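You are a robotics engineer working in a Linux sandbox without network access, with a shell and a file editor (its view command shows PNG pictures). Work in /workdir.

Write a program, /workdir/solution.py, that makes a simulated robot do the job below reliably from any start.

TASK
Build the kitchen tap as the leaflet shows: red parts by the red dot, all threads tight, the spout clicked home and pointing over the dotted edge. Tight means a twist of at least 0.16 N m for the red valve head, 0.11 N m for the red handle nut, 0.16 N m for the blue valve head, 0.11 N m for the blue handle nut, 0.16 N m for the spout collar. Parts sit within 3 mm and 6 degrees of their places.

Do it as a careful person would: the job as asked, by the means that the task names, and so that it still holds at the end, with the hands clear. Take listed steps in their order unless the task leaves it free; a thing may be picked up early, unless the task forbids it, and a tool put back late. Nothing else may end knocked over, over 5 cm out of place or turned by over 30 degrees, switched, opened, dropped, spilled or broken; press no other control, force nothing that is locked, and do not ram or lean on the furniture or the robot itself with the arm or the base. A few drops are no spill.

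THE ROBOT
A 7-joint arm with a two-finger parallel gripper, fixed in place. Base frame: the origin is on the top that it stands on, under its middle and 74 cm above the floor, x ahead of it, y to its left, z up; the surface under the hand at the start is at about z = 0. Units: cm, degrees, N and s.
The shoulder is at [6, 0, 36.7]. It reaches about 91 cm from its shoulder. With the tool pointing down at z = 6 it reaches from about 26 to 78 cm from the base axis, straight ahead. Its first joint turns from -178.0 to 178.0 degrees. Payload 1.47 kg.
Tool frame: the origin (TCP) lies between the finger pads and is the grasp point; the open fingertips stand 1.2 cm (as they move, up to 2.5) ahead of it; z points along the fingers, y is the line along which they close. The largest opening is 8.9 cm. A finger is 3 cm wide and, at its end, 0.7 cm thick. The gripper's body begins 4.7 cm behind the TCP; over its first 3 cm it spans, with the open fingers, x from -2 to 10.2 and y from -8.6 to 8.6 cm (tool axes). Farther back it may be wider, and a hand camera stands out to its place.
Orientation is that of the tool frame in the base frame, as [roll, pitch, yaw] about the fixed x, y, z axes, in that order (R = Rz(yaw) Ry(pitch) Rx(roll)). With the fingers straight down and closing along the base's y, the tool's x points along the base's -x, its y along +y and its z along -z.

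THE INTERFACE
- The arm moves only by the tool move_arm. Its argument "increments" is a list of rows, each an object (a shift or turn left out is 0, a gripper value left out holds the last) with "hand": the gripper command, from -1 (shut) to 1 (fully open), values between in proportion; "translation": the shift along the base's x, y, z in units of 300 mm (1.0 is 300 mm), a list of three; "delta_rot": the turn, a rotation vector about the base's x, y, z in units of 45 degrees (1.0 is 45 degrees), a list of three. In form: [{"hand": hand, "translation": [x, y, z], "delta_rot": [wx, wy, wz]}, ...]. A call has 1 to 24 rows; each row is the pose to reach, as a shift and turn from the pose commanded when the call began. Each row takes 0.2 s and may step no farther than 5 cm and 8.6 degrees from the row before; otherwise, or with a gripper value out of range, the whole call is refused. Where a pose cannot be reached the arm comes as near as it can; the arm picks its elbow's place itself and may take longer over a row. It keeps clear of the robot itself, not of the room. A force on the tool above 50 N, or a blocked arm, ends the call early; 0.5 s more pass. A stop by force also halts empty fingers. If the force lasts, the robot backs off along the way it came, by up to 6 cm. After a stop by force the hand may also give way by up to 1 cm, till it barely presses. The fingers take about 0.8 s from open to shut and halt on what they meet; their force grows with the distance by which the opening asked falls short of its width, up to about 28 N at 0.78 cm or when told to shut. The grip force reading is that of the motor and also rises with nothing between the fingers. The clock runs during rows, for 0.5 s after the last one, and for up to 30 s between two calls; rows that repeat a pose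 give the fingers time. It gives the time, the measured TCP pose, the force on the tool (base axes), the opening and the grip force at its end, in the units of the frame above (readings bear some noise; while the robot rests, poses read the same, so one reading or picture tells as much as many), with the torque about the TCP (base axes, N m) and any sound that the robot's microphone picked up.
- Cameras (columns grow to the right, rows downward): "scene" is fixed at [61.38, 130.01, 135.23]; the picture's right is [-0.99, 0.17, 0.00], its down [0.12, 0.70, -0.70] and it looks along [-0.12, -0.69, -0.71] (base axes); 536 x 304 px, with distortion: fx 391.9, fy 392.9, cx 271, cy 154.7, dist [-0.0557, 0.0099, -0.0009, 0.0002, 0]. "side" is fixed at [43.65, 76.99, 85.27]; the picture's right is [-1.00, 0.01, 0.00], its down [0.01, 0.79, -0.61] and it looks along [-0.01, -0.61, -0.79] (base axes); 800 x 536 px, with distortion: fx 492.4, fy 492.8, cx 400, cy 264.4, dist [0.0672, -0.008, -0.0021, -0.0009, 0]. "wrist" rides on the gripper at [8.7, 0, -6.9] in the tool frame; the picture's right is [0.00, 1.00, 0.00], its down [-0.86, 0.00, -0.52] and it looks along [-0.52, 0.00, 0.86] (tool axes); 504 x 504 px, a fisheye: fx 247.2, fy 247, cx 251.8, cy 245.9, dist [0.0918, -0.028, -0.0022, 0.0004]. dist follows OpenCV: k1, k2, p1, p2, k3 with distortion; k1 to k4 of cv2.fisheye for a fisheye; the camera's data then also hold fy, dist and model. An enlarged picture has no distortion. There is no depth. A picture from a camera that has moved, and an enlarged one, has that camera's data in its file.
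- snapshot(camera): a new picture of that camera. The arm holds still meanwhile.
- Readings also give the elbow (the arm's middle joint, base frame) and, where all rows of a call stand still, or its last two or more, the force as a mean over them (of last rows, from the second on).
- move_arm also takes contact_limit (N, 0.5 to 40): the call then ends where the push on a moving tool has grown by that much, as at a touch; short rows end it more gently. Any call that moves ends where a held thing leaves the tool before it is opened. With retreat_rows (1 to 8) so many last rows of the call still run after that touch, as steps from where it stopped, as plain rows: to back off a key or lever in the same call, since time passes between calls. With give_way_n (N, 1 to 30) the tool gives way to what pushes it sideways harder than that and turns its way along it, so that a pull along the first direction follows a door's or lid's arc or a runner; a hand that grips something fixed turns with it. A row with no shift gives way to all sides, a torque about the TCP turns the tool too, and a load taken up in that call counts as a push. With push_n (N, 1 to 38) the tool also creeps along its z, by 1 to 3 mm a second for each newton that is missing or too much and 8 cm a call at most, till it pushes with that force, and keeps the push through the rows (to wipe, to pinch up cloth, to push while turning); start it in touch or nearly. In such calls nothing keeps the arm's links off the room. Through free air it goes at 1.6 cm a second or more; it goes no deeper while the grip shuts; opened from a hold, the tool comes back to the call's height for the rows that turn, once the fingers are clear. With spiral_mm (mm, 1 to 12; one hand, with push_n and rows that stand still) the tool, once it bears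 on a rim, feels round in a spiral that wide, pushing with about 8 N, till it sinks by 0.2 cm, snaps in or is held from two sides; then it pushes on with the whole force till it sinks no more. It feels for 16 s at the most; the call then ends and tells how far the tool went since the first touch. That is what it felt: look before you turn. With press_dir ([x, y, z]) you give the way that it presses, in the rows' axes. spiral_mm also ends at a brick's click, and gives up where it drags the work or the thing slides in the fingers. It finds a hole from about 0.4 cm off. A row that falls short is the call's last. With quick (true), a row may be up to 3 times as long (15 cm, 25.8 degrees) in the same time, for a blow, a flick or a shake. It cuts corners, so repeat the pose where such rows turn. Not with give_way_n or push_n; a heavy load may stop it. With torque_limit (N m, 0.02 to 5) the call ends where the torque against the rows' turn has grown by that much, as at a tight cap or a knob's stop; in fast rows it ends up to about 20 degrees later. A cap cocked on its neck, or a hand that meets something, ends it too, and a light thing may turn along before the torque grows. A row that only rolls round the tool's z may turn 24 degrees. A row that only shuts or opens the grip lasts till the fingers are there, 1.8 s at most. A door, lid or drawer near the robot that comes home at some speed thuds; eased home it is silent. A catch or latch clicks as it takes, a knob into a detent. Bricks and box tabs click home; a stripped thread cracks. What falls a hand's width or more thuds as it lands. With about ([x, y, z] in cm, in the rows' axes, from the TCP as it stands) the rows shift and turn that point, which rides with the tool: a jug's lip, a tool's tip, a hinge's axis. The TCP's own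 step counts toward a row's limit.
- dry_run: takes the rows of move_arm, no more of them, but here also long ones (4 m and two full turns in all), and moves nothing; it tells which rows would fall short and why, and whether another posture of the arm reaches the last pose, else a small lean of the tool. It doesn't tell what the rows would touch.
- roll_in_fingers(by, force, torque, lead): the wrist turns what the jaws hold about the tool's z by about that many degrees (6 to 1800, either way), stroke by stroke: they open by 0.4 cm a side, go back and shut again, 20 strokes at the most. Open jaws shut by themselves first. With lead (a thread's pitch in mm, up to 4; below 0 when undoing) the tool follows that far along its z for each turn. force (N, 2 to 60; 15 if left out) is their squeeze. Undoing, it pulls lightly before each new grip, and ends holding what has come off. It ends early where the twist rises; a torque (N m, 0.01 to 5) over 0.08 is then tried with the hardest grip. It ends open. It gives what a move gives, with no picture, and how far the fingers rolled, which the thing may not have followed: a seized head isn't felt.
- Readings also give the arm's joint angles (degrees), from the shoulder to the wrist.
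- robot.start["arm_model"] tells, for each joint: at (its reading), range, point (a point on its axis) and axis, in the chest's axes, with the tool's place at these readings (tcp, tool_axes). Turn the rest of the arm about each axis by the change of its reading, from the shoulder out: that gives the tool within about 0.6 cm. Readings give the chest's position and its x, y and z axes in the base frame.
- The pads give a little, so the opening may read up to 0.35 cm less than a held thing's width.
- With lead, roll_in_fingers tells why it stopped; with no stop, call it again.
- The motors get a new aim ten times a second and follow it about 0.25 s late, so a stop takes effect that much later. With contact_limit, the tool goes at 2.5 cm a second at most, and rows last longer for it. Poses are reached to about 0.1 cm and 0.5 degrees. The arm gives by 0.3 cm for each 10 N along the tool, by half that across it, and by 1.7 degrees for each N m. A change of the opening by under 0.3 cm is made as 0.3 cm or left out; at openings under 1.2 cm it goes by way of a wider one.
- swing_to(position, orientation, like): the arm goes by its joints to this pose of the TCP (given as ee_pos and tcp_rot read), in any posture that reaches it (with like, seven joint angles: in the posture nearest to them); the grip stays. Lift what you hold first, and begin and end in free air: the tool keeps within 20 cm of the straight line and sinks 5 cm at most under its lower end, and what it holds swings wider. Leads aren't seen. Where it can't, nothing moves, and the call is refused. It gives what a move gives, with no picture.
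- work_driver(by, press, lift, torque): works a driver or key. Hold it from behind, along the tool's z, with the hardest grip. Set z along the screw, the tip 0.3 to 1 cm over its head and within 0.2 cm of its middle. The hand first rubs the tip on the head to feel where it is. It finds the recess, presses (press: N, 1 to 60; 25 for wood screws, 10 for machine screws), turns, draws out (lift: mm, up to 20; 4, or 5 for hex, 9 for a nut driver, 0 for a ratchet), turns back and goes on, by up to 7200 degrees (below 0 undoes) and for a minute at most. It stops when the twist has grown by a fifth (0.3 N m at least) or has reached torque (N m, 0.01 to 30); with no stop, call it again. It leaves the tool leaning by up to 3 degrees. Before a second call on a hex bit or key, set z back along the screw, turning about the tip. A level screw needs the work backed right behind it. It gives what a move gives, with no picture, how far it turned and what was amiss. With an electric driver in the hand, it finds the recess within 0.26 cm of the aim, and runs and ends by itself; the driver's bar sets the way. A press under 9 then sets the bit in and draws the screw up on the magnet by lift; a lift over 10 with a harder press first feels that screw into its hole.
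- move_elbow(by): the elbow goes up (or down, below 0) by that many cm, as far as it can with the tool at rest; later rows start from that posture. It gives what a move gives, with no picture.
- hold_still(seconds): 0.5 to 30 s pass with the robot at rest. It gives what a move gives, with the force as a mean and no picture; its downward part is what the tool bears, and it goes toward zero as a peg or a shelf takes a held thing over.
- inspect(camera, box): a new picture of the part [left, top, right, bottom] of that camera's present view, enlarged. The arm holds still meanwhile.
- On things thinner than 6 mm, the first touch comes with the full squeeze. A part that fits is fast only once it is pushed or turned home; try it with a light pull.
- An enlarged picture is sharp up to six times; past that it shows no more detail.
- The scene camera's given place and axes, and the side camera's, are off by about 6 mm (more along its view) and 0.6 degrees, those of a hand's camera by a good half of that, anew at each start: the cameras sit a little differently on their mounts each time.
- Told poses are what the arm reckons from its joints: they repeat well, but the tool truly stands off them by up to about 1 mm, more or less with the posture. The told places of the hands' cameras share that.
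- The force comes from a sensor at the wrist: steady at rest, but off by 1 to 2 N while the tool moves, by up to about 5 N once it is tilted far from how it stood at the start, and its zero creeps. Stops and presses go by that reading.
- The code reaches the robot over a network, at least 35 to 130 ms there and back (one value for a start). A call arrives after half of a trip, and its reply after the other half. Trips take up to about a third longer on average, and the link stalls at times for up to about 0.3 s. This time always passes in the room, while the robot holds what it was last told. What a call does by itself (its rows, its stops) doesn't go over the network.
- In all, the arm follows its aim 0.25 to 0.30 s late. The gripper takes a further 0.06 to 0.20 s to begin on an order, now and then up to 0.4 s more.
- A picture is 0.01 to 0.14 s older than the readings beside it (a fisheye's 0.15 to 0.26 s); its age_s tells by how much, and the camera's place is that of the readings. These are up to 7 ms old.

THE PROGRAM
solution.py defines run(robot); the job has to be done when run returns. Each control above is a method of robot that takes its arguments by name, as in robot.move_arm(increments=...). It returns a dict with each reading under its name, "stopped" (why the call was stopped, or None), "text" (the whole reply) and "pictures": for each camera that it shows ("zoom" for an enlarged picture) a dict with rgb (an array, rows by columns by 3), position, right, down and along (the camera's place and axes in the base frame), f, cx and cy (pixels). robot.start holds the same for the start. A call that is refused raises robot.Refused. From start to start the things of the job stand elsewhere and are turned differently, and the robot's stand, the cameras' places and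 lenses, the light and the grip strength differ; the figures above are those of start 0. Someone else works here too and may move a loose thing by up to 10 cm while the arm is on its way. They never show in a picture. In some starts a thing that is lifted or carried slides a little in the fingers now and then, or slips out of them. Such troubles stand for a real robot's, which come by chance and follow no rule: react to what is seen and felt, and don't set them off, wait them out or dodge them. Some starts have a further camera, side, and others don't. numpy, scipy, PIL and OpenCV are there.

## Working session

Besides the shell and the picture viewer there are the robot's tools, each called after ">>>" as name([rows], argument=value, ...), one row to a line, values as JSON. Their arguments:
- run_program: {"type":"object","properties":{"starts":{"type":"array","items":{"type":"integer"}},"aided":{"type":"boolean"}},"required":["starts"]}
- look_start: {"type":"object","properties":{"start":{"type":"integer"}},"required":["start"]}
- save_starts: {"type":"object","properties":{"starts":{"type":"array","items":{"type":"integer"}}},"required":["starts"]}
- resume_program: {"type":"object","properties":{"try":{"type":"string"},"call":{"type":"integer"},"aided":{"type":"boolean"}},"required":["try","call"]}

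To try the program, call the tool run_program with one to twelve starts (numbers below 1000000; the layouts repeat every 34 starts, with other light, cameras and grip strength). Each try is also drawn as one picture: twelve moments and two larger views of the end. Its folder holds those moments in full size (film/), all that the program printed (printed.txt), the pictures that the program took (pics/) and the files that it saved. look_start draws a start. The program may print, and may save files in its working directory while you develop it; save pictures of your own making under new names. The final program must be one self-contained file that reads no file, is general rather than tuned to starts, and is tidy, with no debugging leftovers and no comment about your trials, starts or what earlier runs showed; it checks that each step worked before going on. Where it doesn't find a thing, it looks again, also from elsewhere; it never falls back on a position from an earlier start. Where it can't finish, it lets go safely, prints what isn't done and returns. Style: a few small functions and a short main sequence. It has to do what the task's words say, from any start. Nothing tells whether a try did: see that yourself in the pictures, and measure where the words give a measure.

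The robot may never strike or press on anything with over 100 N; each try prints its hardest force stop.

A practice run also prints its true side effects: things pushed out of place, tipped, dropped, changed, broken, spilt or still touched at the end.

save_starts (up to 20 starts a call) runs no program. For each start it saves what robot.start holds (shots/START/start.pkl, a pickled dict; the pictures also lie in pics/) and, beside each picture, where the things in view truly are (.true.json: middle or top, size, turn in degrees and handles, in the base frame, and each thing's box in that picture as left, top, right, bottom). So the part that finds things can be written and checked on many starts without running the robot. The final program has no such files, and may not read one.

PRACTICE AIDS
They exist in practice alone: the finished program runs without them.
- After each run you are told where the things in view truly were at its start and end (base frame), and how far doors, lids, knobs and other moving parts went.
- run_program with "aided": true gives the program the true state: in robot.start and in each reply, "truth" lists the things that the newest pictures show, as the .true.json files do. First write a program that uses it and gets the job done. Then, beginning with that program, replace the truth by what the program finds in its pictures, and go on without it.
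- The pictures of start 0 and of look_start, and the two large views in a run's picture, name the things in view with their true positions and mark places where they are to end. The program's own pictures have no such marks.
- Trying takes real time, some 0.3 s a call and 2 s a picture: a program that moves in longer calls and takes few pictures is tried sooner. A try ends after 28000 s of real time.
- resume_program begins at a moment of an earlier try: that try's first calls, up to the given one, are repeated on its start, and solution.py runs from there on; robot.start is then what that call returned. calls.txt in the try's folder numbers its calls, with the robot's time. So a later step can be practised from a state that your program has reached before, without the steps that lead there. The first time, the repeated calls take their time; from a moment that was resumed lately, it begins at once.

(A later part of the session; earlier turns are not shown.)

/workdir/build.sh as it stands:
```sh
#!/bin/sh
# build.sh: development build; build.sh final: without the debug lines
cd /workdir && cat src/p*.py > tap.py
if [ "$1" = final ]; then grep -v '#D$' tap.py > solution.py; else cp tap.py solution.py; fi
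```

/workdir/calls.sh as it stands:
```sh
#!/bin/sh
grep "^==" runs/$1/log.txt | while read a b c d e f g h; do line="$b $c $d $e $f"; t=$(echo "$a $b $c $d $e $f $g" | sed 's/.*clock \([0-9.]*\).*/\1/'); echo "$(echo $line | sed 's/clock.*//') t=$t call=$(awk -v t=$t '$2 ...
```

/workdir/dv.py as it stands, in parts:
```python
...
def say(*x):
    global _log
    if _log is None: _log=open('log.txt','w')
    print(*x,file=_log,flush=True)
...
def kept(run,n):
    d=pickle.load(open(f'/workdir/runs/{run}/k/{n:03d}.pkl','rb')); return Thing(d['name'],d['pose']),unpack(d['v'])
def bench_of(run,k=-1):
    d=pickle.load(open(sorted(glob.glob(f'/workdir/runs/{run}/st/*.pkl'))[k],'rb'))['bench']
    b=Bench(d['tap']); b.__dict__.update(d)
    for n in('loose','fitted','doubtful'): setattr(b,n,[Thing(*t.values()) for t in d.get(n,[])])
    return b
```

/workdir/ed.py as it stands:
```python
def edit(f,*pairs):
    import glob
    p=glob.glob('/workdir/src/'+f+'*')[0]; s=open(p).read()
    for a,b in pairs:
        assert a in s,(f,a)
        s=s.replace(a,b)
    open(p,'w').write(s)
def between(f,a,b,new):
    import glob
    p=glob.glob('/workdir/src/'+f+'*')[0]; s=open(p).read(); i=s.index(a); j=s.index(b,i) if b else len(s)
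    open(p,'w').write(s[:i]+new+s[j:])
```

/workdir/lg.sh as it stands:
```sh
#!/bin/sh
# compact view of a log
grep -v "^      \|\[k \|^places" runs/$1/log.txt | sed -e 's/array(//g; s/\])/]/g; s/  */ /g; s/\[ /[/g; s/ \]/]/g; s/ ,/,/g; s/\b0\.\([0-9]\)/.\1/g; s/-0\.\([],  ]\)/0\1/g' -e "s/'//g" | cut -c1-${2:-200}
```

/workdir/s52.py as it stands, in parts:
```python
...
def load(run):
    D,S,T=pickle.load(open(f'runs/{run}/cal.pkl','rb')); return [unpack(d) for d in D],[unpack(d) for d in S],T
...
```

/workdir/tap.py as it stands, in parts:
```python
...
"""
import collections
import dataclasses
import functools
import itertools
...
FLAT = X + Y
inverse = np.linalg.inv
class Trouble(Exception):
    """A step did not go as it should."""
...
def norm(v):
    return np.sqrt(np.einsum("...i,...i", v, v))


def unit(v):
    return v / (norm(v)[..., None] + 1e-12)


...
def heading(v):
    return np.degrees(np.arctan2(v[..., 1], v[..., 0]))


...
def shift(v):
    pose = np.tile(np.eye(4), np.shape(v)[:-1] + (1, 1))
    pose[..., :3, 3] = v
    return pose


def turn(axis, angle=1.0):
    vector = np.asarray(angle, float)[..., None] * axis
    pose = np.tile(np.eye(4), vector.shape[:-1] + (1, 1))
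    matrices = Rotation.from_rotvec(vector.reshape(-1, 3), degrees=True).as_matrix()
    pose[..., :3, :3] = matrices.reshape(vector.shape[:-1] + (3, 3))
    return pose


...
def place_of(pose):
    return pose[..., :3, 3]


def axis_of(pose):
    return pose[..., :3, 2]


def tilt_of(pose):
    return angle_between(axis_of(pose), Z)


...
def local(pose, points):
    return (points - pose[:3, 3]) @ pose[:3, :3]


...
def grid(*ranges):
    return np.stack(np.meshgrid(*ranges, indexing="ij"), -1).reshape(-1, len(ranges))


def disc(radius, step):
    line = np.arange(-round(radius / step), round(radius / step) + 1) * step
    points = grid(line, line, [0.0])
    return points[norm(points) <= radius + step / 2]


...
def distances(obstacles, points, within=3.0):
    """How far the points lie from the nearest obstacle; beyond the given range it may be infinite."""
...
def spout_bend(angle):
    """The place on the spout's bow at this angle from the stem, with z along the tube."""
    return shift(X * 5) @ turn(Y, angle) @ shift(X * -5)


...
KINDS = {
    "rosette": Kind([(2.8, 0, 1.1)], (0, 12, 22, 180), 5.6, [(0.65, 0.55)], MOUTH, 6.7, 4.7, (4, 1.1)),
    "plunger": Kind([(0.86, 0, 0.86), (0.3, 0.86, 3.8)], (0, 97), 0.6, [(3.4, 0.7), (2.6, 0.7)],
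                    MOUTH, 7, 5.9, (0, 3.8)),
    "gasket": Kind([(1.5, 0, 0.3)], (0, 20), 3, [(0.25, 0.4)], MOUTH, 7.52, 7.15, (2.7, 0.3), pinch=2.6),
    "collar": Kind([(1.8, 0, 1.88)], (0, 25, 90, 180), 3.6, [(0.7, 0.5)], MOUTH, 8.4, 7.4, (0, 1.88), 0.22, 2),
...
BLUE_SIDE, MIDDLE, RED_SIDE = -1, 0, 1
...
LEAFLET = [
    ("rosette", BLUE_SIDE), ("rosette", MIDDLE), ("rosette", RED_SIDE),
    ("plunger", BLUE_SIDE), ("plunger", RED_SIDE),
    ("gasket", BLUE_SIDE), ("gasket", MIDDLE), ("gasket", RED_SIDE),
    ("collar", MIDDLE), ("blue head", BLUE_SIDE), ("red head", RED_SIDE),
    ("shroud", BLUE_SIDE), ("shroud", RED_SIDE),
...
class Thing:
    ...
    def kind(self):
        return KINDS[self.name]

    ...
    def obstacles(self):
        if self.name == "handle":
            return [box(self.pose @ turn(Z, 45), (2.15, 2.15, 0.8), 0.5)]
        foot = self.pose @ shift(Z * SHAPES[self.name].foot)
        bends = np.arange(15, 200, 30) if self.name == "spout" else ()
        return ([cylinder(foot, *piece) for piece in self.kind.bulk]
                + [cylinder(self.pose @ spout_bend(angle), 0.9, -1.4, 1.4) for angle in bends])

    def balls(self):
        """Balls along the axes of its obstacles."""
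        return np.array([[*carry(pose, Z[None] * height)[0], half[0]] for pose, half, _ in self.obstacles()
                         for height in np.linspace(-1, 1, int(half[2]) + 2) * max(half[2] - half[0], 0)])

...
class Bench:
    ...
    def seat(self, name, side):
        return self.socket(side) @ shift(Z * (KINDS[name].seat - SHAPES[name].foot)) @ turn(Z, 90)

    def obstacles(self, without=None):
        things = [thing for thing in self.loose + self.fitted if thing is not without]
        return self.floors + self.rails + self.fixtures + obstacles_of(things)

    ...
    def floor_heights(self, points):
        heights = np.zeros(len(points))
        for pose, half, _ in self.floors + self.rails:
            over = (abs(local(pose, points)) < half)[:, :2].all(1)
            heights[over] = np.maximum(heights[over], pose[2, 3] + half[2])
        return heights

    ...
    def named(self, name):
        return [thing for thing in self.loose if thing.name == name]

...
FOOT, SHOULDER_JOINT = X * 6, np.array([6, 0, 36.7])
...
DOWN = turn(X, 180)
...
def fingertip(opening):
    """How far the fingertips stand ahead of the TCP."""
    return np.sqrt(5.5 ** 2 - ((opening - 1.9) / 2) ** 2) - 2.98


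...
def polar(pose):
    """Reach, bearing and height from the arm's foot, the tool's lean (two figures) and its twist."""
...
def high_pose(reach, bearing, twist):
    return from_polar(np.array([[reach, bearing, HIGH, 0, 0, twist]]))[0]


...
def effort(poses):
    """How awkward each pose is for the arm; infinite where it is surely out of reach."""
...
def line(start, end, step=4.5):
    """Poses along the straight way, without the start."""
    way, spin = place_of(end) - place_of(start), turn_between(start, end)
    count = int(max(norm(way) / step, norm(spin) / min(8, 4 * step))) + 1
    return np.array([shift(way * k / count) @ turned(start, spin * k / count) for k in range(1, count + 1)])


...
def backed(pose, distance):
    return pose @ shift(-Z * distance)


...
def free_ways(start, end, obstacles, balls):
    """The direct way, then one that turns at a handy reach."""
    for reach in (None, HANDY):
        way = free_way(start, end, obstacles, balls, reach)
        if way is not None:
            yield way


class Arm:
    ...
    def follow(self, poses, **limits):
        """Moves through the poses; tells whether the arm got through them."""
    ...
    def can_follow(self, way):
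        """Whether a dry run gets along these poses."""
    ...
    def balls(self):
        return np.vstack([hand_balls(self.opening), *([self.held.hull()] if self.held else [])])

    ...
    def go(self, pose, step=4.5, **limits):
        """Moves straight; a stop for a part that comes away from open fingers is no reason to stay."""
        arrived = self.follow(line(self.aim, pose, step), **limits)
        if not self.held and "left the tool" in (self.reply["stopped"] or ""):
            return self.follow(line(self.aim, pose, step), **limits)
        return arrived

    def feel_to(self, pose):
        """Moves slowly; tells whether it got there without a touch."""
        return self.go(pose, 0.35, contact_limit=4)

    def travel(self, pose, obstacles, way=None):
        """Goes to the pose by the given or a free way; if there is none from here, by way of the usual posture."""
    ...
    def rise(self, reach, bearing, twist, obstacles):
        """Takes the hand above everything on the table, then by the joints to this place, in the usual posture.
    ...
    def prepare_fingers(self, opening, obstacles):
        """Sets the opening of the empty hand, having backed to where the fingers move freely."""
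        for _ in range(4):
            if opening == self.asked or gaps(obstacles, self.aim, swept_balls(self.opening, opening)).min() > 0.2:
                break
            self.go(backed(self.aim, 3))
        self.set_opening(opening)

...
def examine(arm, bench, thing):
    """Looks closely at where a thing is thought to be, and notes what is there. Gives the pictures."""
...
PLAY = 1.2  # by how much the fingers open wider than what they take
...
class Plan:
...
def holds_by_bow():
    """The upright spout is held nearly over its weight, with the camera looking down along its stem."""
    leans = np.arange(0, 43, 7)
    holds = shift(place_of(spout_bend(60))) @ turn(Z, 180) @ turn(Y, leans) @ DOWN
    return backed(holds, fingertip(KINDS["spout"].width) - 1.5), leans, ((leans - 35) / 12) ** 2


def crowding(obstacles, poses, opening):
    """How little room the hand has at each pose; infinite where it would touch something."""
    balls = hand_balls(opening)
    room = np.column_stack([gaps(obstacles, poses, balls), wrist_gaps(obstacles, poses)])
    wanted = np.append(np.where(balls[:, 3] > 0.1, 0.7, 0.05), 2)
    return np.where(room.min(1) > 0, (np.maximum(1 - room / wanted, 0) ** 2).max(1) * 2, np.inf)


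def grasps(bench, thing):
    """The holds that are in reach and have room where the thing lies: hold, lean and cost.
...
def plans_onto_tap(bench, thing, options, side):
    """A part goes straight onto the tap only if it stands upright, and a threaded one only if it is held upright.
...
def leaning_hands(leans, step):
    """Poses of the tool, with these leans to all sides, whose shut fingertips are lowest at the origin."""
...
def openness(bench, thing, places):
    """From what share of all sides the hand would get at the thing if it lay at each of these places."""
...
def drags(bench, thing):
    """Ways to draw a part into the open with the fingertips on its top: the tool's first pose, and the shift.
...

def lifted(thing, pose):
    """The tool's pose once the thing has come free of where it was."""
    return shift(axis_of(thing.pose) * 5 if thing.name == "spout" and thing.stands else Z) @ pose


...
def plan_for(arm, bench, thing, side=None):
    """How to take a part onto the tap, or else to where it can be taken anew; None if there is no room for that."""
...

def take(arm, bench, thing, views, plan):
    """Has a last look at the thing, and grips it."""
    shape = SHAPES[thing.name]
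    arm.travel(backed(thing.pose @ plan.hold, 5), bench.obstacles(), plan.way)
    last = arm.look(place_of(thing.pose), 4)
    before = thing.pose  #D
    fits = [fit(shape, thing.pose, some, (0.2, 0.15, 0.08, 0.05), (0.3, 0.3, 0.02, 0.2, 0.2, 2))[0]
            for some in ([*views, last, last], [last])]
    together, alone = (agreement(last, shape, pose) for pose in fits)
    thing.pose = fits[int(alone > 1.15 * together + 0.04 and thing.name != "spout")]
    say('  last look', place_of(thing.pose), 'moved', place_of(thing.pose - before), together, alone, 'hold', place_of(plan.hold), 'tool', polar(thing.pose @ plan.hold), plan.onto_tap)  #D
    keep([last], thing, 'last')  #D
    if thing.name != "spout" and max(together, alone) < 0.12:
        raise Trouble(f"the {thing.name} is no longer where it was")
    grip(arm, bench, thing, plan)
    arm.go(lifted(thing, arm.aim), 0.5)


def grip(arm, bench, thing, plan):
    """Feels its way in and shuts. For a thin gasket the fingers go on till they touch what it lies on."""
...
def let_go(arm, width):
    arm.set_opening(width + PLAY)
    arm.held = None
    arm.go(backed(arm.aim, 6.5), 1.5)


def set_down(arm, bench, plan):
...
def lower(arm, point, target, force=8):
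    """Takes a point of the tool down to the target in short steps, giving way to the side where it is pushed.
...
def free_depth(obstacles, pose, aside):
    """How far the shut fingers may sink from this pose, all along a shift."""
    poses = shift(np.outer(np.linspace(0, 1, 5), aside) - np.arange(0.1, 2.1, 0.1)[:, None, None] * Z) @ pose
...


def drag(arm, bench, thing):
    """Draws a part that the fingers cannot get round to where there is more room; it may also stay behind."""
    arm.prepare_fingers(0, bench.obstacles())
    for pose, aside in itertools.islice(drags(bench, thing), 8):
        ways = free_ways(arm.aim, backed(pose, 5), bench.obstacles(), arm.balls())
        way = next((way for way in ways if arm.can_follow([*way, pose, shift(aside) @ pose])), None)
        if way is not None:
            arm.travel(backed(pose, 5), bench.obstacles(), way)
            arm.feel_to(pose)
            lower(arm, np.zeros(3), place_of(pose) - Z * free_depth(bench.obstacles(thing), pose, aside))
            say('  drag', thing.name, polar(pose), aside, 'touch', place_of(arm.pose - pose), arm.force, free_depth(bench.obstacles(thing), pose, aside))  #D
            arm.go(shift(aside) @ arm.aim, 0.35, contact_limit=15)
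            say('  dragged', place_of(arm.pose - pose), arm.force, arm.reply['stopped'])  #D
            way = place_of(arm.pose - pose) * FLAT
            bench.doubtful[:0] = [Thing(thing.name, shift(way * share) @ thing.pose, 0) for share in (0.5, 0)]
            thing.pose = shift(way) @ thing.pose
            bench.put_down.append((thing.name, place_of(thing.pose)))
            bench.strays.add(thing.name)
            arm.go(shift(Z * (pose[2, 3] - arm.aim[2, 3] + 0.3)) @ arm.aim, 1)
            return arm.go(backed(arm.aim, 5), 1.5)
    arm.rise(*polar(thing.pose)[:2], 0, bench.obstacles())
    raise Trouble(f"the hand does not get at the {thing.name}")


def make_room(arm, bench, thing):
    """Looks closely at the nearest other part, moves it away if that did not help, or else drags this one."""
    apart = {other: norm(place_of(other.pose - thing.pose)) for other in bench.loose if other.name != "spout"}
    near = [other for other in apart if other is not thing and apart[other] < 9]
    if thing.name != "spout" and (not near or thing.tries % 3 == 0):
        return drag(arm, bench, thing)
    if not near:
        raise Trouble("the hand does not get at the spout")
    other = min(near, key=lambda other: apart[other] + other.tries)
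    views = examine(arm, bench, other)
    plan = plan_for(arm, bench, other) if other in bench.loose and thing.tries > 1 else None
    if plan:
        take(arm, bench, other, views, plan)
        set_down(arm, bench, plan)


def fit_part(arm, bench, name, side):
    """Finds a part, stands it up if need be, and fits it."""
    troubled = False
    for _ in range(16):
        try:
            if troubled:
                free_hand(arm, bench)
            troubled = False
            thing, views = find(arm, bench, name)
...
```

```bash
cd /workdir; cat > s67.py <<'E'
from s62 import *
def dbg(b,thing):
    obstacles,(bulk,(radius,_,half),_)=b.obstacles(thing),thing.obstacles()[0]
    top = place_of(bulk) + Z * (half * abs(bulk[2, 2]) + radius * norm(bulk[2, :2])); print('top',top,local(b.tap,top),'floor',b.floor_heights(top+disc(1.5,.5)).max())
    for d in (0,.3,.6,.9,1.2,1.5):
        hands = shift(top-Z*d) @ leaning_hands((0, 12, 25, 40, 55), 20); e=effort(hands); hands=hands[np.isfinite(e)]
        c=[np.isfinite(crowding(obstacles,backed(hands,k),0)) for k in (0,2.5,5)]; ok=np.all(c,0)
        print(d,len(hands),[x.sum() for x in c],ok.sum(),collections.Counter(tilt_of(hands[ok]@DOWN).round()))
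    bearing, length = grid(range(0, 360, 15), (2, 4, 7, 10)).T
    shifts, hull = turn(Z, bearing)[:, :3, 0] * length[:, None], thing.hull()[:, :3] + Z * 0.6
    passed = hull + shifts[:, None, None] * np.linspace(0.1, 1, 10)[:, None, None]
    shifts = shifts[(distances(obstacles, passed) >= np.minimum(distances(obstacles, hull), 0.3) - 0.1).all((1, 2))]
    print(len(shifts)); print(np.column_stack([shifts,openness(b,thing,top+shifts)-openness(b,thing,top[None])])[:60] if len(shifts) else 0)
run='034_start113'; b=bench_of(run,8); t,v=kept(run,53)
b.loose=[x for x in b.loose if x.name not in('collar','red nut')]+[t]; dbg(b,t)
run='034_start102'; b=bench_of(run); t=kept(run,61)[0]; r=kept(run,63)[0]
b.loose=[x for x in b.loose if 'head' not in x.name]+[t,r]; b.strays.add('blue head'); dbg(b,t)
E
./py s67.py
```

```text
top [ 27.48 -73.62   3.42] [-43.67   4.68   3.42] floor 1.1922657386503919
0 340 [1, 9, 31] 1 Counter({55.0: 1})
0.3 332 [1, 8, 37] 1 Counter({55.0: 1})
0.6 330 [1, 9, 36] 1 Counter({55.0: 1})
0.9 324 [1, 6, 37] 1 Counter({55.0: 1})
1.2 318 [2, 5, 37] 2 Counter({55.0: 2})
1.5 313 [2, 5, 38] 2 Counter({55.0: 2})
57
[[  2.     0.     0.     0.  ]
 [  4.     0.     0.     0.  ]
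 [  7.     0.     0.     0.  ]
 [ 10.     0.     0.     0.  ]
 [  1.93   0.52   0.     0.  ]
 [  1.73   1.     0.     0.  ]
 [ -1.73   1.     0.     0.  ]
 [ -1.93   0.52   0.     0.  ]
 [ -3.86   1.04   0.     0.  ]
 [ -2.     0.     0.     0.  ]
 [ -4.     0.     0.     0.  ]
 [ -7.     0.     0.     0.  ]
 [-10.     0.     0.     0.  ]
 [ -1.93  -0.52   0.     0.  ]
 [ -3.86  -1.04   0.     0.  ]
 [ -6.76  -1.81   0.     0.02]
 [ -9.66  -2.59   0.     0.05]
 [ -1.73  -1.     0.     0.  ]
 [ -3.46  -2.     0.     0.  ]
 [ -6.06  -3.5    0.     0.  ]
 [ -8.66  -5.     0.     0.05]
 [ -1.41  -1.41   0.     0.  ]
 [ -2.83  -2.83   0.     0.  ]
 [ -4.95  -4.95   0.     0.  ]
 [ -7.07  -7.07   0.     0.05]
 [ -1.    -1.73   0.     0.  ]
 [ -2.    -3.46   0.     0.  ]
 [ -3.5   -6.06   0.     0.  ]
 [ -5.    -8.66   0.     0.05]
 [ -0.52  -1.93   0.     0.  ]
 [ -1.04  -3.86   0.     0.  ]
 [ -1.81  -6.76   0.     0.  ]
 [ -2.59  -9.66   0.     0.  ]
 [ -0.    -2.     0.     0.  ]
 [ -0.    -4.     0.     0.  ]
 [ -0.    -7.     0.     0.  ]
 [ -0.   -10.     0.     0.  ]
 [  0.52  -1.93   0.     0.  ]
 [  1.04  -3.86   0.     0.  ]
 [  1.81  -6.76   0.     0.  ]
 [  2.59  -9.66   0.     0.  ]
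 [  1.    -1.73   0.     0.  ]
 [  2.    -3.46   0.     0.  ]
 [  3.5   -6.06   0.     0.  ]
 [  5.    -8.66   0.     0.  ]
 [  1.41  -1.41   0.     0.  ]
 [  2.83  -2.83   0.     0.  ]
 [  4.95  -4.95   0.     0.  ]
 [  7.07  -7.07   0.     0.  ]
 [  1.73  -1.     0.     0.  ]
 [  3.46  -2.     0.     0.  ]
 [  6.06  -3.5    0.     0.  ]
 [  8.66  -5.     0.     0.  ]
 [  1.93  -0.52   0.     0.  ]
 [  3.86  -1.04   0.     0.  ]
 [  6.76  -1.81   0.     0.  ]
 [  9.66  -2.59   0.     0.  ]]
top [38.47  5.66  3.08] [11.15  8.95  3.08] floor 0.0
0 1124 [435, 925, 928] 430 Counter({25.0: 128, 12.0: 122, 40.0: 107, 55.0: 71, 0.0: 2})
0.3 1124 [341, 901, 918] 338 Counter({25.0: 106, 12.0: 101, 40.0: 68, 55.0: 63})
0.6 1124 [257, 882, 916] 255 Counter({25.0: 86, 12.0: 74, 55.0: 49, 40.0: 46})
0.9 1124 [174, 838, 909] 172 Counter({25.0: 54, 12.0: 53, 40.0: 34, 55.0: 31})
1.2 1124 [125, 781, 907] 123 Counter({12.0: 41, 25.0: 32, 40.0: 27, 55.0: 23})
1.5 1124 [79, 676, 904] 78 Counter({12.0: 30, 55.0: 18, 40.0: 16, 25.0: 14})
3
[[1.41 1.41 0.   0.  ]
 [1.   1.73 0.   0.  ]
 [0.52 1.93 0.   0.  ]]
```

```bash
cd /workdir; cat > e1.py <<'E'
from ed import *
edit('p1',('import collections\n','import collections\nimport copy\n'))
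edit('p7',('def lifted(','''def count_holds(bench, thing, without=None, instead=()):
    """How many holds a part would have with one other part gone, or placed otherwise."""
    trial = copy.copy(bench)
    trial.loose = [other for other in bench.loose if other is not without] + list(instead)
    return len(grasps(trial, thing))


def swivels(bench, spout, thing):
    """Ways to turn the standing spout so that the hand gets at a part: cost, hold, and the spout's poses."""
    obstacles, options = bench.obstacles(spout), grasps(bench, spout)
    for angle in (30, -30, 50, -50, 70, -70, 90, -90, 120, -120):
        poses = shift(Z * 0.3) @ spout.pose @ turn(Z, np.linspace(0, angle, abs(angle) // 3 + 1))
        bows = np.array([Thing("spout", pose).hull()[-80:, :3] for pose in poses])
        count = count_holds(bench, thing, spout, [Thing("spout", poses[-1])])
        for hold, _, cost in options if count and distances(obstacles, bows).min() > 1 else ():
            hands = np.concatenate([poses @ hold, [backed(poses[-1] @ hold, 6.5)]])
            cost += (effort(hands) + crowding(obstacles, hands, spout.kind.width + PLAY)).max() + 100 / count
            if np.isfinite(cost):
                yield cost + abs(angle) / 100, hold, poses


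def lifted('''))
between('p8','def drag(arm, bench, thing):','def fit_part(','''def drag(arm, bench, thing):
    """Draws a part that the fingers cannot get round to where there is more room; tells whether there was a way.

    The part may also roll, or stay behind.
    """
    arm.prepare_fingers(0, bench.obstacles())
    for pose, aside in itertools.islice(drags(bench, thing), 8):
        ways = free_ways(arm.aim, backed(pose, 5), bench.obstacles(), arm.balls())
        way = next((way for way in ways if arm.can_follow([*way, pose, shift(aside) @ pose])), None)
        if way is not None:
            arm.travel(backed(pose, 5), bench.obstacles(), way)
            arm.feel_to(pose)
            lower(arm, np.zeros(3), place_of(pose) - Z * free_depth(bench.obstacles(thing), pose, aside))
            say('  drag', thing.name, polar(pose), aside, 'touch', place_of(arm.pose - pose), arm.force, free_depth(bench.obstacles(thing), pose, aside))  #D
            arm.go(shift(aside) @ arm.aim, 0.35, contact_limit=15)
            say('  dragged', place_of(arm.pose - pose), arm.force, arm.reply['stopped'])  #D
            aside = place_of(arm.pose - pose) * FLAT
            bench.doubtful[:0] = [Thing(thing.name, shift(aside * share) @ thing.pose, 0) for share in (0.5, 0)]
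            thing.pose = shift(aside) @ thing.pose
            bench.put_down.append((thing.name, place_of(thing.pose)))
            bench.strays.add(thing.name)
            arm.go(shift(aside + Z * 0.3) @ pose, 1)
            arm.go(backed(arm.aim, 5), 1.5)
            return True
    return False


def swivel(arm, bench, spout, views, thing):
    """Turns the spout where it stands, so that its bow is out of the way to a part; tells whether it could."""
    arm.prepare_fingers(spout.kind.width + PLAY, bench.obstacles())
    for _, hold, poses in sorted(swivels(bench, spout, thing), key=lambda option: option[0])[:12]:
        approach = [*line(backed(spout.pose @ hold, 5), spout.pose @ hold), *(poses @ hold)]
        ways = free_ways(arm.aim, backed(spout.pose @ hold, 5), bench.obstacles(), arm.balls())
        way = next((way for way in ways if arm.can_follow([*way, *approach])), None)
        if way is not None:
            approach_to(arm, bench, spout, views, Plan(hold, poses[-1], False, way))
            grip(arm, bench, spout, Plan(hold, poses[-1], False))
            turning = spout.pose @ inverse(poses[0]) @ shift(Z * 0.3) @ poses
            say('  swivel', heading(poses[0][:3, 0]), heading(poses[-1][:3, 0]), polar(arm.pose))  #D
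            arm.follow(turning @ inverse(spout.pose) @ arm.aim, contact_limit=15)
            arm.go(shift(-Z * 0.3) @ arm.aim)
            say('  swivelled', polar(arm.pose), arm.force, arm.reply['stopped'])  #D
            spout.pose = arm.pose @ arm.held.pose
            bench.loose.append(spout)
            let_go(arm, spout.kind.width)
            return True
    return False


def in_the_way(bench, thing):
    """The other part that takes most room from this one, and whether it would help to move that alone."""
    apart = {other: distances(other.obstacles(), place_of(thing.pose)[None] + Z * (other.name == "spout") * 12, 20)[0]
             for other in bench.loose if other is not thing and (other.name != "spout" or other.stands)}
    now = count_holds(bench, thing)
    gains = {other: count_holds(bench, thing, other) - now for other in apart if apart[other] < 9}
    near = [other for other in gains if gains[other] > 0 or other.name != "spout"]
    other = max(near, key=lambda other: gains[other] / (1 + other.tries) - apart[other] - other.tries, default=None)
    return other, other is not None and gains[other] > 0


def make_room(arm, bench, thing):
    """Looks closely at what is in the way to a part, and moves that if need be; or else drags the part itself."""
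    other, helps = in_the_way(bench, thing)
    say('  in the way', other and other.name, helps, thing.tries)  #D
    if thing.name != "spout" and (not helps or thing.tries % 4 == 0) and drag(arm, bench, thing):
        return
    views = examine(arm, bench, other) if other else None
    if other and (other not in bench.loose or count_holds(bench, thing) and thing.tries < 2):
        return
    plan = plan_for(arm, bench, other) if other and other.name != "spout" else None
    if plan:
        take(arm, bench, other, views, plan)
        return set_down(arm, bench, plan)
    if not other or not (swivel(arm, bench, other, views, thing) if other.name == "spout" else drag(arm, bench, other)):
        arm.rise(*polar(thing.pose)[:2], 0, bench.obstacles())
        raise Trouble(f"the hand does not get at the {thing.name}")


''')
edit('p8',('''def take(arm, bench, thing, views, plan):
    """Has a last look at the thing, and grips it."""
''','''def approach_to(arm, bench, thing, views, plan):
    """Goes to just before the thing, and has a last look at it."""
'''),('''        raise Trouble(f"the {thing.name} is no longer where it was")
    grip(''','''        raise Trouble(f"the {thing.name} is no longer where it was")


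def take(arm, bench, thing, views, plan):
    approach_to(arm, bench, thing, views, plan)
    grip('''))
E
./py e1.py; ./build.sh; cat > s66.py <<'E'
from s62 import *
run='034_start113'; b=bench_of(run,8); t,v=kept(run,53)
b.loose=[x for x in b.loose if x.name not in('collar',)]+[t]
T=time.time(); o,h=in_the_way(b,t); print(o.name,h,time.time()-T); T=time.time()
print(len(o.hull()),[len(Thing('spout',o.pose).obstacles())], o.hull()[-80:,2].min())
for c,hold,poses in sorted(swivels(b,o,t),key=lambda x:x[0]): print(round(c,2),heading(poses[-1][:3,0]).round(),polar(poses[0]@hold),polar(poses[-1]@hold),count_holds(b,t,o,[Thing('spout',poses[-1])]))
print(time.time()-T)
run='034_start102'; b=bench_of(run); t=kept(run,61)[0]; r=kept(run,63)[0]
b.loose=[x for x in b.loose if 'head' not in x.name]+[t,r]; b.strays.add('blue head')
o,h=in_the_way(b,t); print(o.name,h)
r.pose=shift([-1.81,6.76,0])@r.pose
for pose,way in itertools.islice(drags(b,t),4): print(polar(pose),way,free_depth(b.obstacles(t),pose,way),len(grasps(b,Thing(t.name,shift(way)@t.pose))) )
b.loose.remove(r)
for pose,way in itertools.islice(drags(b,t),4): print(polar(pose),way,free_depth(b.obstacles(t),pose,way),len(grasps(b,Thing(t.name,shift(way)@t.pose))) )
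E
./py s66.py; ./calls.sh 034_start113 | tail -2; ./calls.sh 034_start102 | tail -1
```

```text
spout True 0.8701527118682861
160 [8] 11.534156717935302
21.02 110.0 [ 72.64 -70.12  20.27   1.35  -0.78  69.97] [ 71.03 -68.22  20.3    1.32  -0.82  -1.93] 40
21.1 130.0 [ 72.64 -70.12  20.27   1.35  -0.78  69.97] [ 71.16 -68.92  20.28   1.33  -0.81  18.76] 36
21.22 90.0 [ 72.64 -70.12  20.27   1.35  -0.78  69.97] [ 71.22 -67.54  20.32   1.31  -0.84 -22.61] 40
23.67 150.0 [ 72.64 -70.12  20.27   1.35  -0.78  69.97] [ 71.58 -69.52  20.27   1.34  -0.79  39.37] 18
3.3147549629211426
red head False
[ 31.94  10.84   5.7   -5.85  10.48 -10.84] [-7.  0.  0.] 2.0 298
[ 31.94  10.84   5.7   -5.85  10.48 -10.84] [-10.   0.   0.] 2.0 356
[ 31.94  10.84   5.7   -5.85  10.48 -10.84] [-6.76 -1.81  0.  ] 2.0 192
[ 31.94  10.84   5.7   -5.85  10.48 -10.84] [-1.04  3.86  0.  ] 2.0 0
[ 31.94  10.84   5.7   -5.85  10.48 -10.84] [-3.5   6.06  0.  ] 2.0 419
[ 31.94  10.84   5.7   -5.85  10.48 -10.84] [-6.06  3.5   0.  ] 2.0 436
[ 31.94  10.84   5.7   -5.85  10.48 -10.84] [-5.    8.66  0.  ] 2.0 447
[ 31.94  10.84   5.7   -5.85  10.48 -10.84] [-4.95  4.95  0.  ] 2.0 443
gasket 1  t=614.3 call=575
collar 0  t=667.4 call=622
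blue head -1  t=787.9 call=669
```

```bash
cd /workdir; for r in 027_start84 028_start118 029_start152 028_start88; do echo "#### $r"; ./lg.sh $r 200 | grep -A22 "== spout" | head -28; tail -4 runs/$r/printed.txt; done; ls -d runs/03*
```

```text
#### 027_start84
Trying again: the hand does not get at the gasket
Trying again: the gasket has slid in the fingers
Trying again: the fingers met something on their way to the red nut
dev limit
#### 028_start118
Trying again: the fingers met something on their way to the red nut
Trying again: the fingers met something on their way to the red nut
Trying again: the fingers met something on their way to the red nut
Cannot finish: the red nut could not be fitted. Not done: red nut by the red dot, spout in the middle.
#### 029_start152
Trying again: the arm did not get there
Trying again: the arm did not get there
Trying again: the arm did not get there
Cannot finish: the red nut could not be fitted. Not done: red nut by the red dot, spout in the middle.
#### 028_start88
== spout 0 clock 2098.4 real 2619
 examined spout [-38.64 8.33 14.88] [(spout, .31, 4, .66)]
 last look [23.34 -68.18 14.77] moved [0 -.01 0.] .01 .02 hold [2.02 0 5.23] tool [71.19 -73.96 19.86 23.82 -5.67 -108.1] True
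 gripped 1.73 27.8 off [.04 -.01 -.03] F [-.2 -.8 -.1]
 spout in hand [1.94 -.4 -1.7] .37
 peck [0. 0.] height 5.77 off [-.02 .03] F [-.2 -.4 -1.6]
 pulled .46 [.2 -.4 -1.4]
 spout in hand [1.09 0 -1.21] .39
 peck [0. 0.] height 5.78 off [-.03 .02] F [0. -.5 -1.3]
 pulled .43 [.1 -.2 -1.6]
 spout in hand [-.28 .05 .33] .34
 peck [0. 0.] height 5.81 off [.02 .02] F [-.2 -.4 -1.2]
 pulled .47 [-.2 -.5 -1.9]
TROUBLE the spout does not go home [-35.5, 11.2, -1.0, 112.1, -22.9, 90.5, -29.3]
 short stopped in row 18: the held thing left the tool; the commanded pose is now the measured one 
TROUBLE the arm did not get there [-77.4, 51.5, -16.0, 62.8, 55.3, 74.3, 75.2]
 swing from [-47.8 16.3 -31.8 90.4 8.8 75.7 101.6] to [-83.31 25. 0. 75.1 0. 79.9 25.] room 31.04 31.04
spout .24
spout .09
spout .16
spout .21
spout .12
spout .17
Trying again: the boards, the leaflet and the spout are not all to be seen
Looking for the spout again
Trying again: the boards, the leaflet and the spout are not all to be seen
Cannot finish: the spout could not be fitted. Not done: spout in the middle.
runs/030_start92
runs/031_start92
runs/032_start92
runs/033_start92
runs/034_start102
runs/034_start106
runs/034_start113
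runs/034_start114
runs/034_start120
runs/034_start127
runs/034_start128
runs/034_start129
runs/034_start156
runs/034_start186
```

```bash
cd /workdir; cat > e1.py <<'E'
from ed import *
between('p7','def holds_by_bow():','def crowding(','''def holds_by_bow():
    """The upright spout is held nearly over its weight, with the camera looking down along its stem.

    To save reach, the hand may be rolled a little round the tube.
    """
    tube, (leans, rolls) = spout_bend(60), grid(np.arange(0, 43, 7), (0, -9, 9, -18, 18)).T
    holds = tube @ turn(Z, rolls) @ inverse(tube) @ shift(place_of(tube)) @ turn(Z, 180) @ turn(Y, leans) @ DOWN
    return backed(holds, fingertip(KINDS["spout"].width) - 1.5), leans, ((leans - 35) / 12) ** 2 + abs(rolls) / 4


''')
E
./py e1.py; ./build.sh; cat > s68.py <<'E'
from s62 import *
def span(poses):
    axis = axis_of(poses); back = place_of(poses) - 24.7 * axis - SHOULDER_JOINT
    return norm(back - 7.6 * unit(np.cross(axis, np.cross(back * FLAT, Z) * -1)))
for run in ('034_start113','018_start45','034_start186','029_start152','034_start156','028_start88','034_start114','034_start106'):
    b=bench_of(run,0); t=b.named('spout')[0]; b.loose=[t]; b.fitted=[Thing(n,b.seat(n,s)) for n,s in LEAFLET[:-1]]
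    G=grasps(b,t); print(run,place_of(t.pose),heading(t.pose[:3,0]).round(),tilt_of(t.pose).round(1),len(G),'tap',polar(b.tap)[:2])
    P=sorted(plans_onto_tap(b,t,G,MIDDLE),key=lambda o:o[0])
    for c,p in P[:4]: print('   ',round(c,1),polar(t.pose@p.hold),span(t.pose@p.hold).round(1),span(lifted(t,t.pose@p.hold)).round(1),'roll',np.degrees(np.arccos(abs(p.hold[1,1]))).round(),polar(p.goal@p.hold))
E
./py s68.py; ./py s66.py | head -12
```

```text
034_start113 [ 33.34 -68.34  14.69] 180.0 1.6 11 tap [ 39.77 -48.85]
    9.7 [ 72.58 -69.9   19.93 -14.54  -4.2   73.15] 63.8 64.5 roll 9.0 [ 38.2  -51.25  24.66 -16.15   1.77  54.79]
    9.7 [ 72.46 -69.78  19.87 -23.64 -10.8   75.49] 61.3 61.8 roll 18.0 [ 38.14 -50.99  24.59 -26.86  -1.59  57.13]
    9.9 [ 72.54 -69.99  19.95  -7.81  -6.25  73.74] 62.7 63.4 roll 9.0 [ 38.13 -51.4   24.68 -10.41  -2.31  55.42]
    10.3 [ 72.43 -69.87  19.9  -16.76 -12.64  76.59] 60.2 60.7 roll 18.0 [ 38.07 -51.13  24.63 -20.92  -5.53  58.26]
018_start45 [ 33.48 -68.39  14.63] -180.0 1.6 10 tap [ 39.88 -48.87]
    9.8 [ 72.66 -69.72  19.81 -23.28 -10.15  76.17] 61.7 62.3 roll 18.0 [ 38.27 -51.02  24.59 -26.85  -1.81  57.6 ]
    10.3 [ 72.63 -69.81  19.85 -16.39 -11.9   77.21] 60.7 61.3 roll 18.0 [ 38.2  -51.17  24.63 -20.87  -5.7   58.73]
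    10.4 [ 72.74 -69.93  19.9   -7.51  -5.42  74.3 ] 63.3 64.0 roll 9.0 [ 38.26 -51.43  24.68 -10.39  -2.39  55.89]
    10.4 [ 72.78 -69.84  19.88 -14.26  -3.45  73.76] 64.3 65.0 roll 9.0 [ 38.33 -51.28  24.66 -16.17   1.64  55.26]
034_start186 [ 33.37 -68.46  14.76] -180.0 2.1 12 tap [ 39.81 -48.86]
    9.7 [ 72.59 -69.84  19.92 -22.97 -10.88  75.69] 61.4 61.8 roll 18.0 [ 38.18 -50.99  24.59 -26.86  -1.6   57.17]
    9.8 [ 72.71 -69.96  19.98 -13.89  -4.26  73.38] 63.9 64.6 roll 9.0 [ 38.24 -51.26  24.66 -16.16   1.76  54.83]
    10.0 [ 72.67 -70.05  20.    -7.15  -6.27  73.97] 62.9 63.5 roll 9.0 [ 38.17 -51.41  24.68 -10.41  -2.31  55.46]
    10.3 [ 72.56 -69.93  19.95 -16.08 -12.69  76.78] 60.3 60.8 roll 18.0 [ 38.11 -51.14  24.63 -20.91  -5.54  58.3 ]
029_start152 [ 33.32 -68.36  14.72] 180.0 1.8 12 tap [ 39.73 -48.75]
    9.4 [ 72.56 -69.93  19.96 -14.47  -4.56  73.24] 63.7 64.3 roll 9.0 [ 38.16 -51.15  24.66 -16.15   1.8   54.69]
    9.7 [ 72.45 -69.81  19.89 -23.56 -11.16  75.55] 61.1 61.6 roll 18.0 [ 38.1  -50.88  24.59 -26.87  -1.54  57.03]
    9.7 [ 72.53 -70.02  19.98  -7.74  -6.59  73.85] 62.6 63.2 roll 9.0 [ 38.09 -51.29  24.68 -10.41  -2.29  55.32]
    10.3 [ 72.42 -69.9   19.93 -16.67 -13.    76.67] 60.1 60.5 roll 18.0 [ 38.03 -51.03  24.63 -20.93  -5.49  58.16]
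034_start156 [ 33.4  -68.41  14.64] -180.0 2.3 11 tap [ 39.84 -48.82]
    9.7 [ 72.57 -69.82  19.79 -22.71 -10.87  75.84] 61.3 61.8 roll 18.0 [ 38.21 -50.95  24.59 -26.86  -1.59  57.15]
    9.7 [ 72.69 -69.94  19.85 -13.66  -4.22  73.54] 63.9 64.5 roll 9.0 [ 38.27 -51.21  24.66 -16.15   1.77  54.8 ]
    10.0 [ 72.65 -70.04  19.87  -6.91  -6.22  74.12] 62.8 63.5 roll 9.0 [ 38.2  -51.36  24.68 -10.41  -2.31  55.43]
    10.3 [ 72.54 -69.92  19.82 -15.82 -12.66  76.92] 60.3 60.8 roll 18.0 [ 38.14 -51.09  24.63 -20.92  -5.53  58.27]
028_start88 [ 23.81 -68.62  14.88] 5.0 1.5 21 tap [ 39.79 -48.9 ]
    6.1 [  71.36  -73.76   20.06   26.18   -4.87 -101.85] 62.8 63.5 roll 0.0 [ 38.49 -51.16  24.58 -21.81  17.57  51.15]
    6.2 [  71.38  -73.67   20.11   19.32   -3.46 -101.9 ] 63.1 63.9 roll 0.0 [ 38.42 -51.3   24.63 -16.38  13.14  51.28]
    7.0 [  71.33  -73.84   20.     33.04   -6.27 -101.8 ] 62.6 63.2 roll 0.0 [ 38.56 -51.04  24.51 -27.21  22.02  51.02]
    7.3 [  71.4   -73.57   20.14   12.47   -2.03 -101.96] 63.6 64.4 roll 0.0 [ 38.35 -51.43  24.67 -10.94   8.73  51.42]
034_start114 [33.33 -8.36 14.71] 180.0 2.4 30 tap [39.88 48.86]
    4.3 [ 26.33 -18.46  19.9   -5.84  17.71  18.12] 28.2 30.0 roll 0.0 [ 38.51  51.26  24.63  16.4   13.12 -51.34]
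    4.5 [ 26.44 -18.39  19.85  -7.98  24.37  18.04] 31.1 32.6 roll 0.0 [ 38.58  51.13  24.58  21.82  17.54 -51.21]
    5.0 [ 26.22 -18.55  19.93  -3.68  11.05  18.2 ] 25.2 27.2 roll 0.0 [ 38.44  51.4   24.67  10.95   8.72 -51.48]
    5.5 [ 26.54 -18.31  19.79 -10.11  31.04  17.96] 33.9 35.2 roll 0.0 [ 38.65  51.    24.52  27.23  21.98 -51.09]
034_start106 [ 33.36 -18.36  14.68] 180.0 1.8 34 tap [33.03 37.47]
    4.3 [ 31.06 -36.22  19.89 -11.37  15.44  36.15] 31.9 33.4 roll 0.0 [ 31.36  39.84  24.63  13.42  16.16 -39.71]
    4.4 [ 31.15 -36.09  19.84 -15.46  21.13  36.02] 34.5 35.9 roll 0.0 [ 31.44  39.71  24.58  17.84  21.58 -39.57]
    4.9 [ 30.96 -36.35  19.93  -7.27   9.78  36.29] 29.2 30.9 roll 0.0 [ 31.26  39.98  24.67   8.97  10.75 -39.85]
    5.4 [ 31.24 -35.98  19.78 -19.52  26.83  35.9 ] 37.2 38.4 roll 0.0 [ 31.53  39.58  24.52  22.24  27.03 -39.45]
spout True 0.8900322914123535
160 [8] 11.534156717935302
12.2 -110.0 [ 72.5  -69.69  20.12 -30.47  -8.77  74.37] [ 74.86 -69.51  20.16  -2.18 -33.4  144.1 ] 38
12.35 -110.0 [ 72.46 -69.78  20.17 -23.64 -10.8   75.49] [ 74.95 -69.57  20.21   2.09 -27.69 145.26] 38
13.49 -110.0 [ 72.58 -69.9   20.23 -14.54  -4.2   73.15] [ 75.13 -69.53  20.28  -1.   -16.88 142.72] 38
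13.5 -90.0 [ 72.5  -69.69  20.12 -30.47  -8.77  74.37] [ 75.32 -69.09  20.17   8.98 -32.7  163.76] 40
13.85 -110.0 [ 72.43 -69.87  20.2  -16.76 -12.64  76.59] [ 75.05 -69.62  20.25   6.21 -21.87 146.39] 38
14.41 -90.0 [ 72.58 -69.9   20.23 -14.54  -4.2   73.15] [ 75.58 -69.03  20.3    4.51 -16.74 162.27] 40
14.49 -110.0 [ 72.54 -69.61  20.06 -37.25  -6.56  73.23] [ 74.79 -69.46  20.09  -6.62 -39.   142.9 ] 38
15.11 -90.0 [ 72.54 -69.61  20.06 -37.25  -6.56  73.23] [ 75.22 -69.06  20.11   6.69 -39.46 162.59] 40
15.51 -110.0 [ 72.54 -69.99  20.25  -7.81  -6.25  73.74] [ 75.23 -69.58  20.3    3.27 -11.28 143.35] 38
15.86 130.0 [ 72.51 -70.09  20.26  -1.05  -8.2   74.34] [ 71.11 -68.81  20.28  -5.95  -3.58  23.08] 36
```

```bash
cd /workdir; cat > s69.py <<'E'
"mock run of make_room"
from s62 import *
import tap as T
class Rob:
    Refused=KeyError
    def __init__(s): s.start=pickle.load(open('shots/0/start.pkl','rb'))
class Mock(Arm):
    def follow(s,poses,**k):
        s.pose=s.aim=poses[-1]; s.opening=max(s.asked,s.w); s.reply=dict(s.reply,stopped=None,grasp_force=20,text=''); s.n+=1; return True
    def can_follow(s,way): return True
    def settle(s): pass
    def rise(s,r,b,t,o): s.pose=s.aim=high_pose(np.clip(r,32,60),b,t)
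def go(b,t,w):
    a=Mock(Rob()); a.w=w; a.n=0; a.rise(*polar(t.pose)[:2],0,0); t.tries=1
    T.examine=lambda *x: []; T.approach_to=lambda arm,b,th,v,plan: arm.travel(backed(th.pose@plan.hold,5),b.obstacles(),plan.way); T.look_at_held=lambda a: None
    for _ in range(4):
        if plan_for(a,b,t,MIDDLE): return print('plan')
        make_room(a,b,t); t.tries+=1; print(a.n,[(x.name,place_of(x.pose).round(1),heading(x.pose[:3,0]).round()) for x in b.loose if norm(place_of(x.pose-t.pose))<18])
run='034_start113'; b=bench_of(run,8); t,v=kept(run,53)
b.loose=[x for x in b.loose if x.name not in('collar',)]+[t]; go(b,t,1.7)
print([(x.name,count_holds(b,x)) for x in b.loose])
run='034_start102'; b=bench_of(run); t=kept(run,61)[0]; r=kept(run,63)[0]
b.loose=[x for x in b.loose if 'head' not in x.name]+[t,r]; b.strays.add('blue head'); go(b,t,0)
E
SAY=1 ./py s69.py 2>&1 | grep -v "^      " | cut -c1-260
```

```text
  in the way spout True 1
  gripped 1.7 20 off [0. 0. 0.] F [0. 0. 0.]
  swivel 179.85 -110.15 [ 72.5  -69.69  19.82 -30.47  -8.77  74.37]
  swivelled [ 74.86 -69.51  19.86  -2.18 -33.4  144.1 ] [0. 0. 0.] None
9 [('red nut', array([ 20.4, -76.6,   0.6]), 0.0), ('shroud', array([ 41.7, -63.4,   2.6]), 0.0), ('handle', array([ 24.9, -60.2,   1.9]), 0.0), ('collar', array([ 27.5, -73.6,   1.7]), -90.0), ('spout', array([ 33.3, -68.3,  14.7]), -110.0)]
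plan
[('red nut', 58), ('shroud', 1296), ('blue head', 1889), ('red head', 190), ('handle', 311), ('handle', 375), ('shroud', 212), ('blue nut', 666), ('collar', 38), ('spout', 25)]
  in the way red head False 1
  drag red head [29.29 11.94  5.96 -0.   -0.    8.06] [-3.46  2.    0.  ] touch [ 0.  0. -2.] [0. 0. 0.] 2.0
  dragged [-3.46  2.   -2.  ] [0. 0. 0.] None
18 [('red nut', array([28.6, -2. ,  0.9]), 0.0), ('blue head', array([37.4,  4. ,  1.4]), 63.0), ('red head', array([31.3,  6.2,  1.1]), 90.0)]
  in the way red head False 2
  drag blue head [ 31.94  10.84   5.7   -5.85  10.48 -10.84] [-1.04  3.86  0.  ] touch [ 0.  0. -2.] [0. 0. 0.] 2.0
  dragged [-1.04  3.86 -2.  ] [0. 0. 0.] None
34 [('red nut', array([28.6, -2. ,  0.9]), 0.0), ('blue head', array([36.4,  7.9,  1.4]), 63.0), ('red head', array([31.3,  6.2,  1.1]), 90.0)]
plan
```

```bash
cd /workdir; cp -r src src_bak12; echo "5600 20" > limit.txt; echo '{}' > skip.json; ./build.sh
```

```text
(no output)
```

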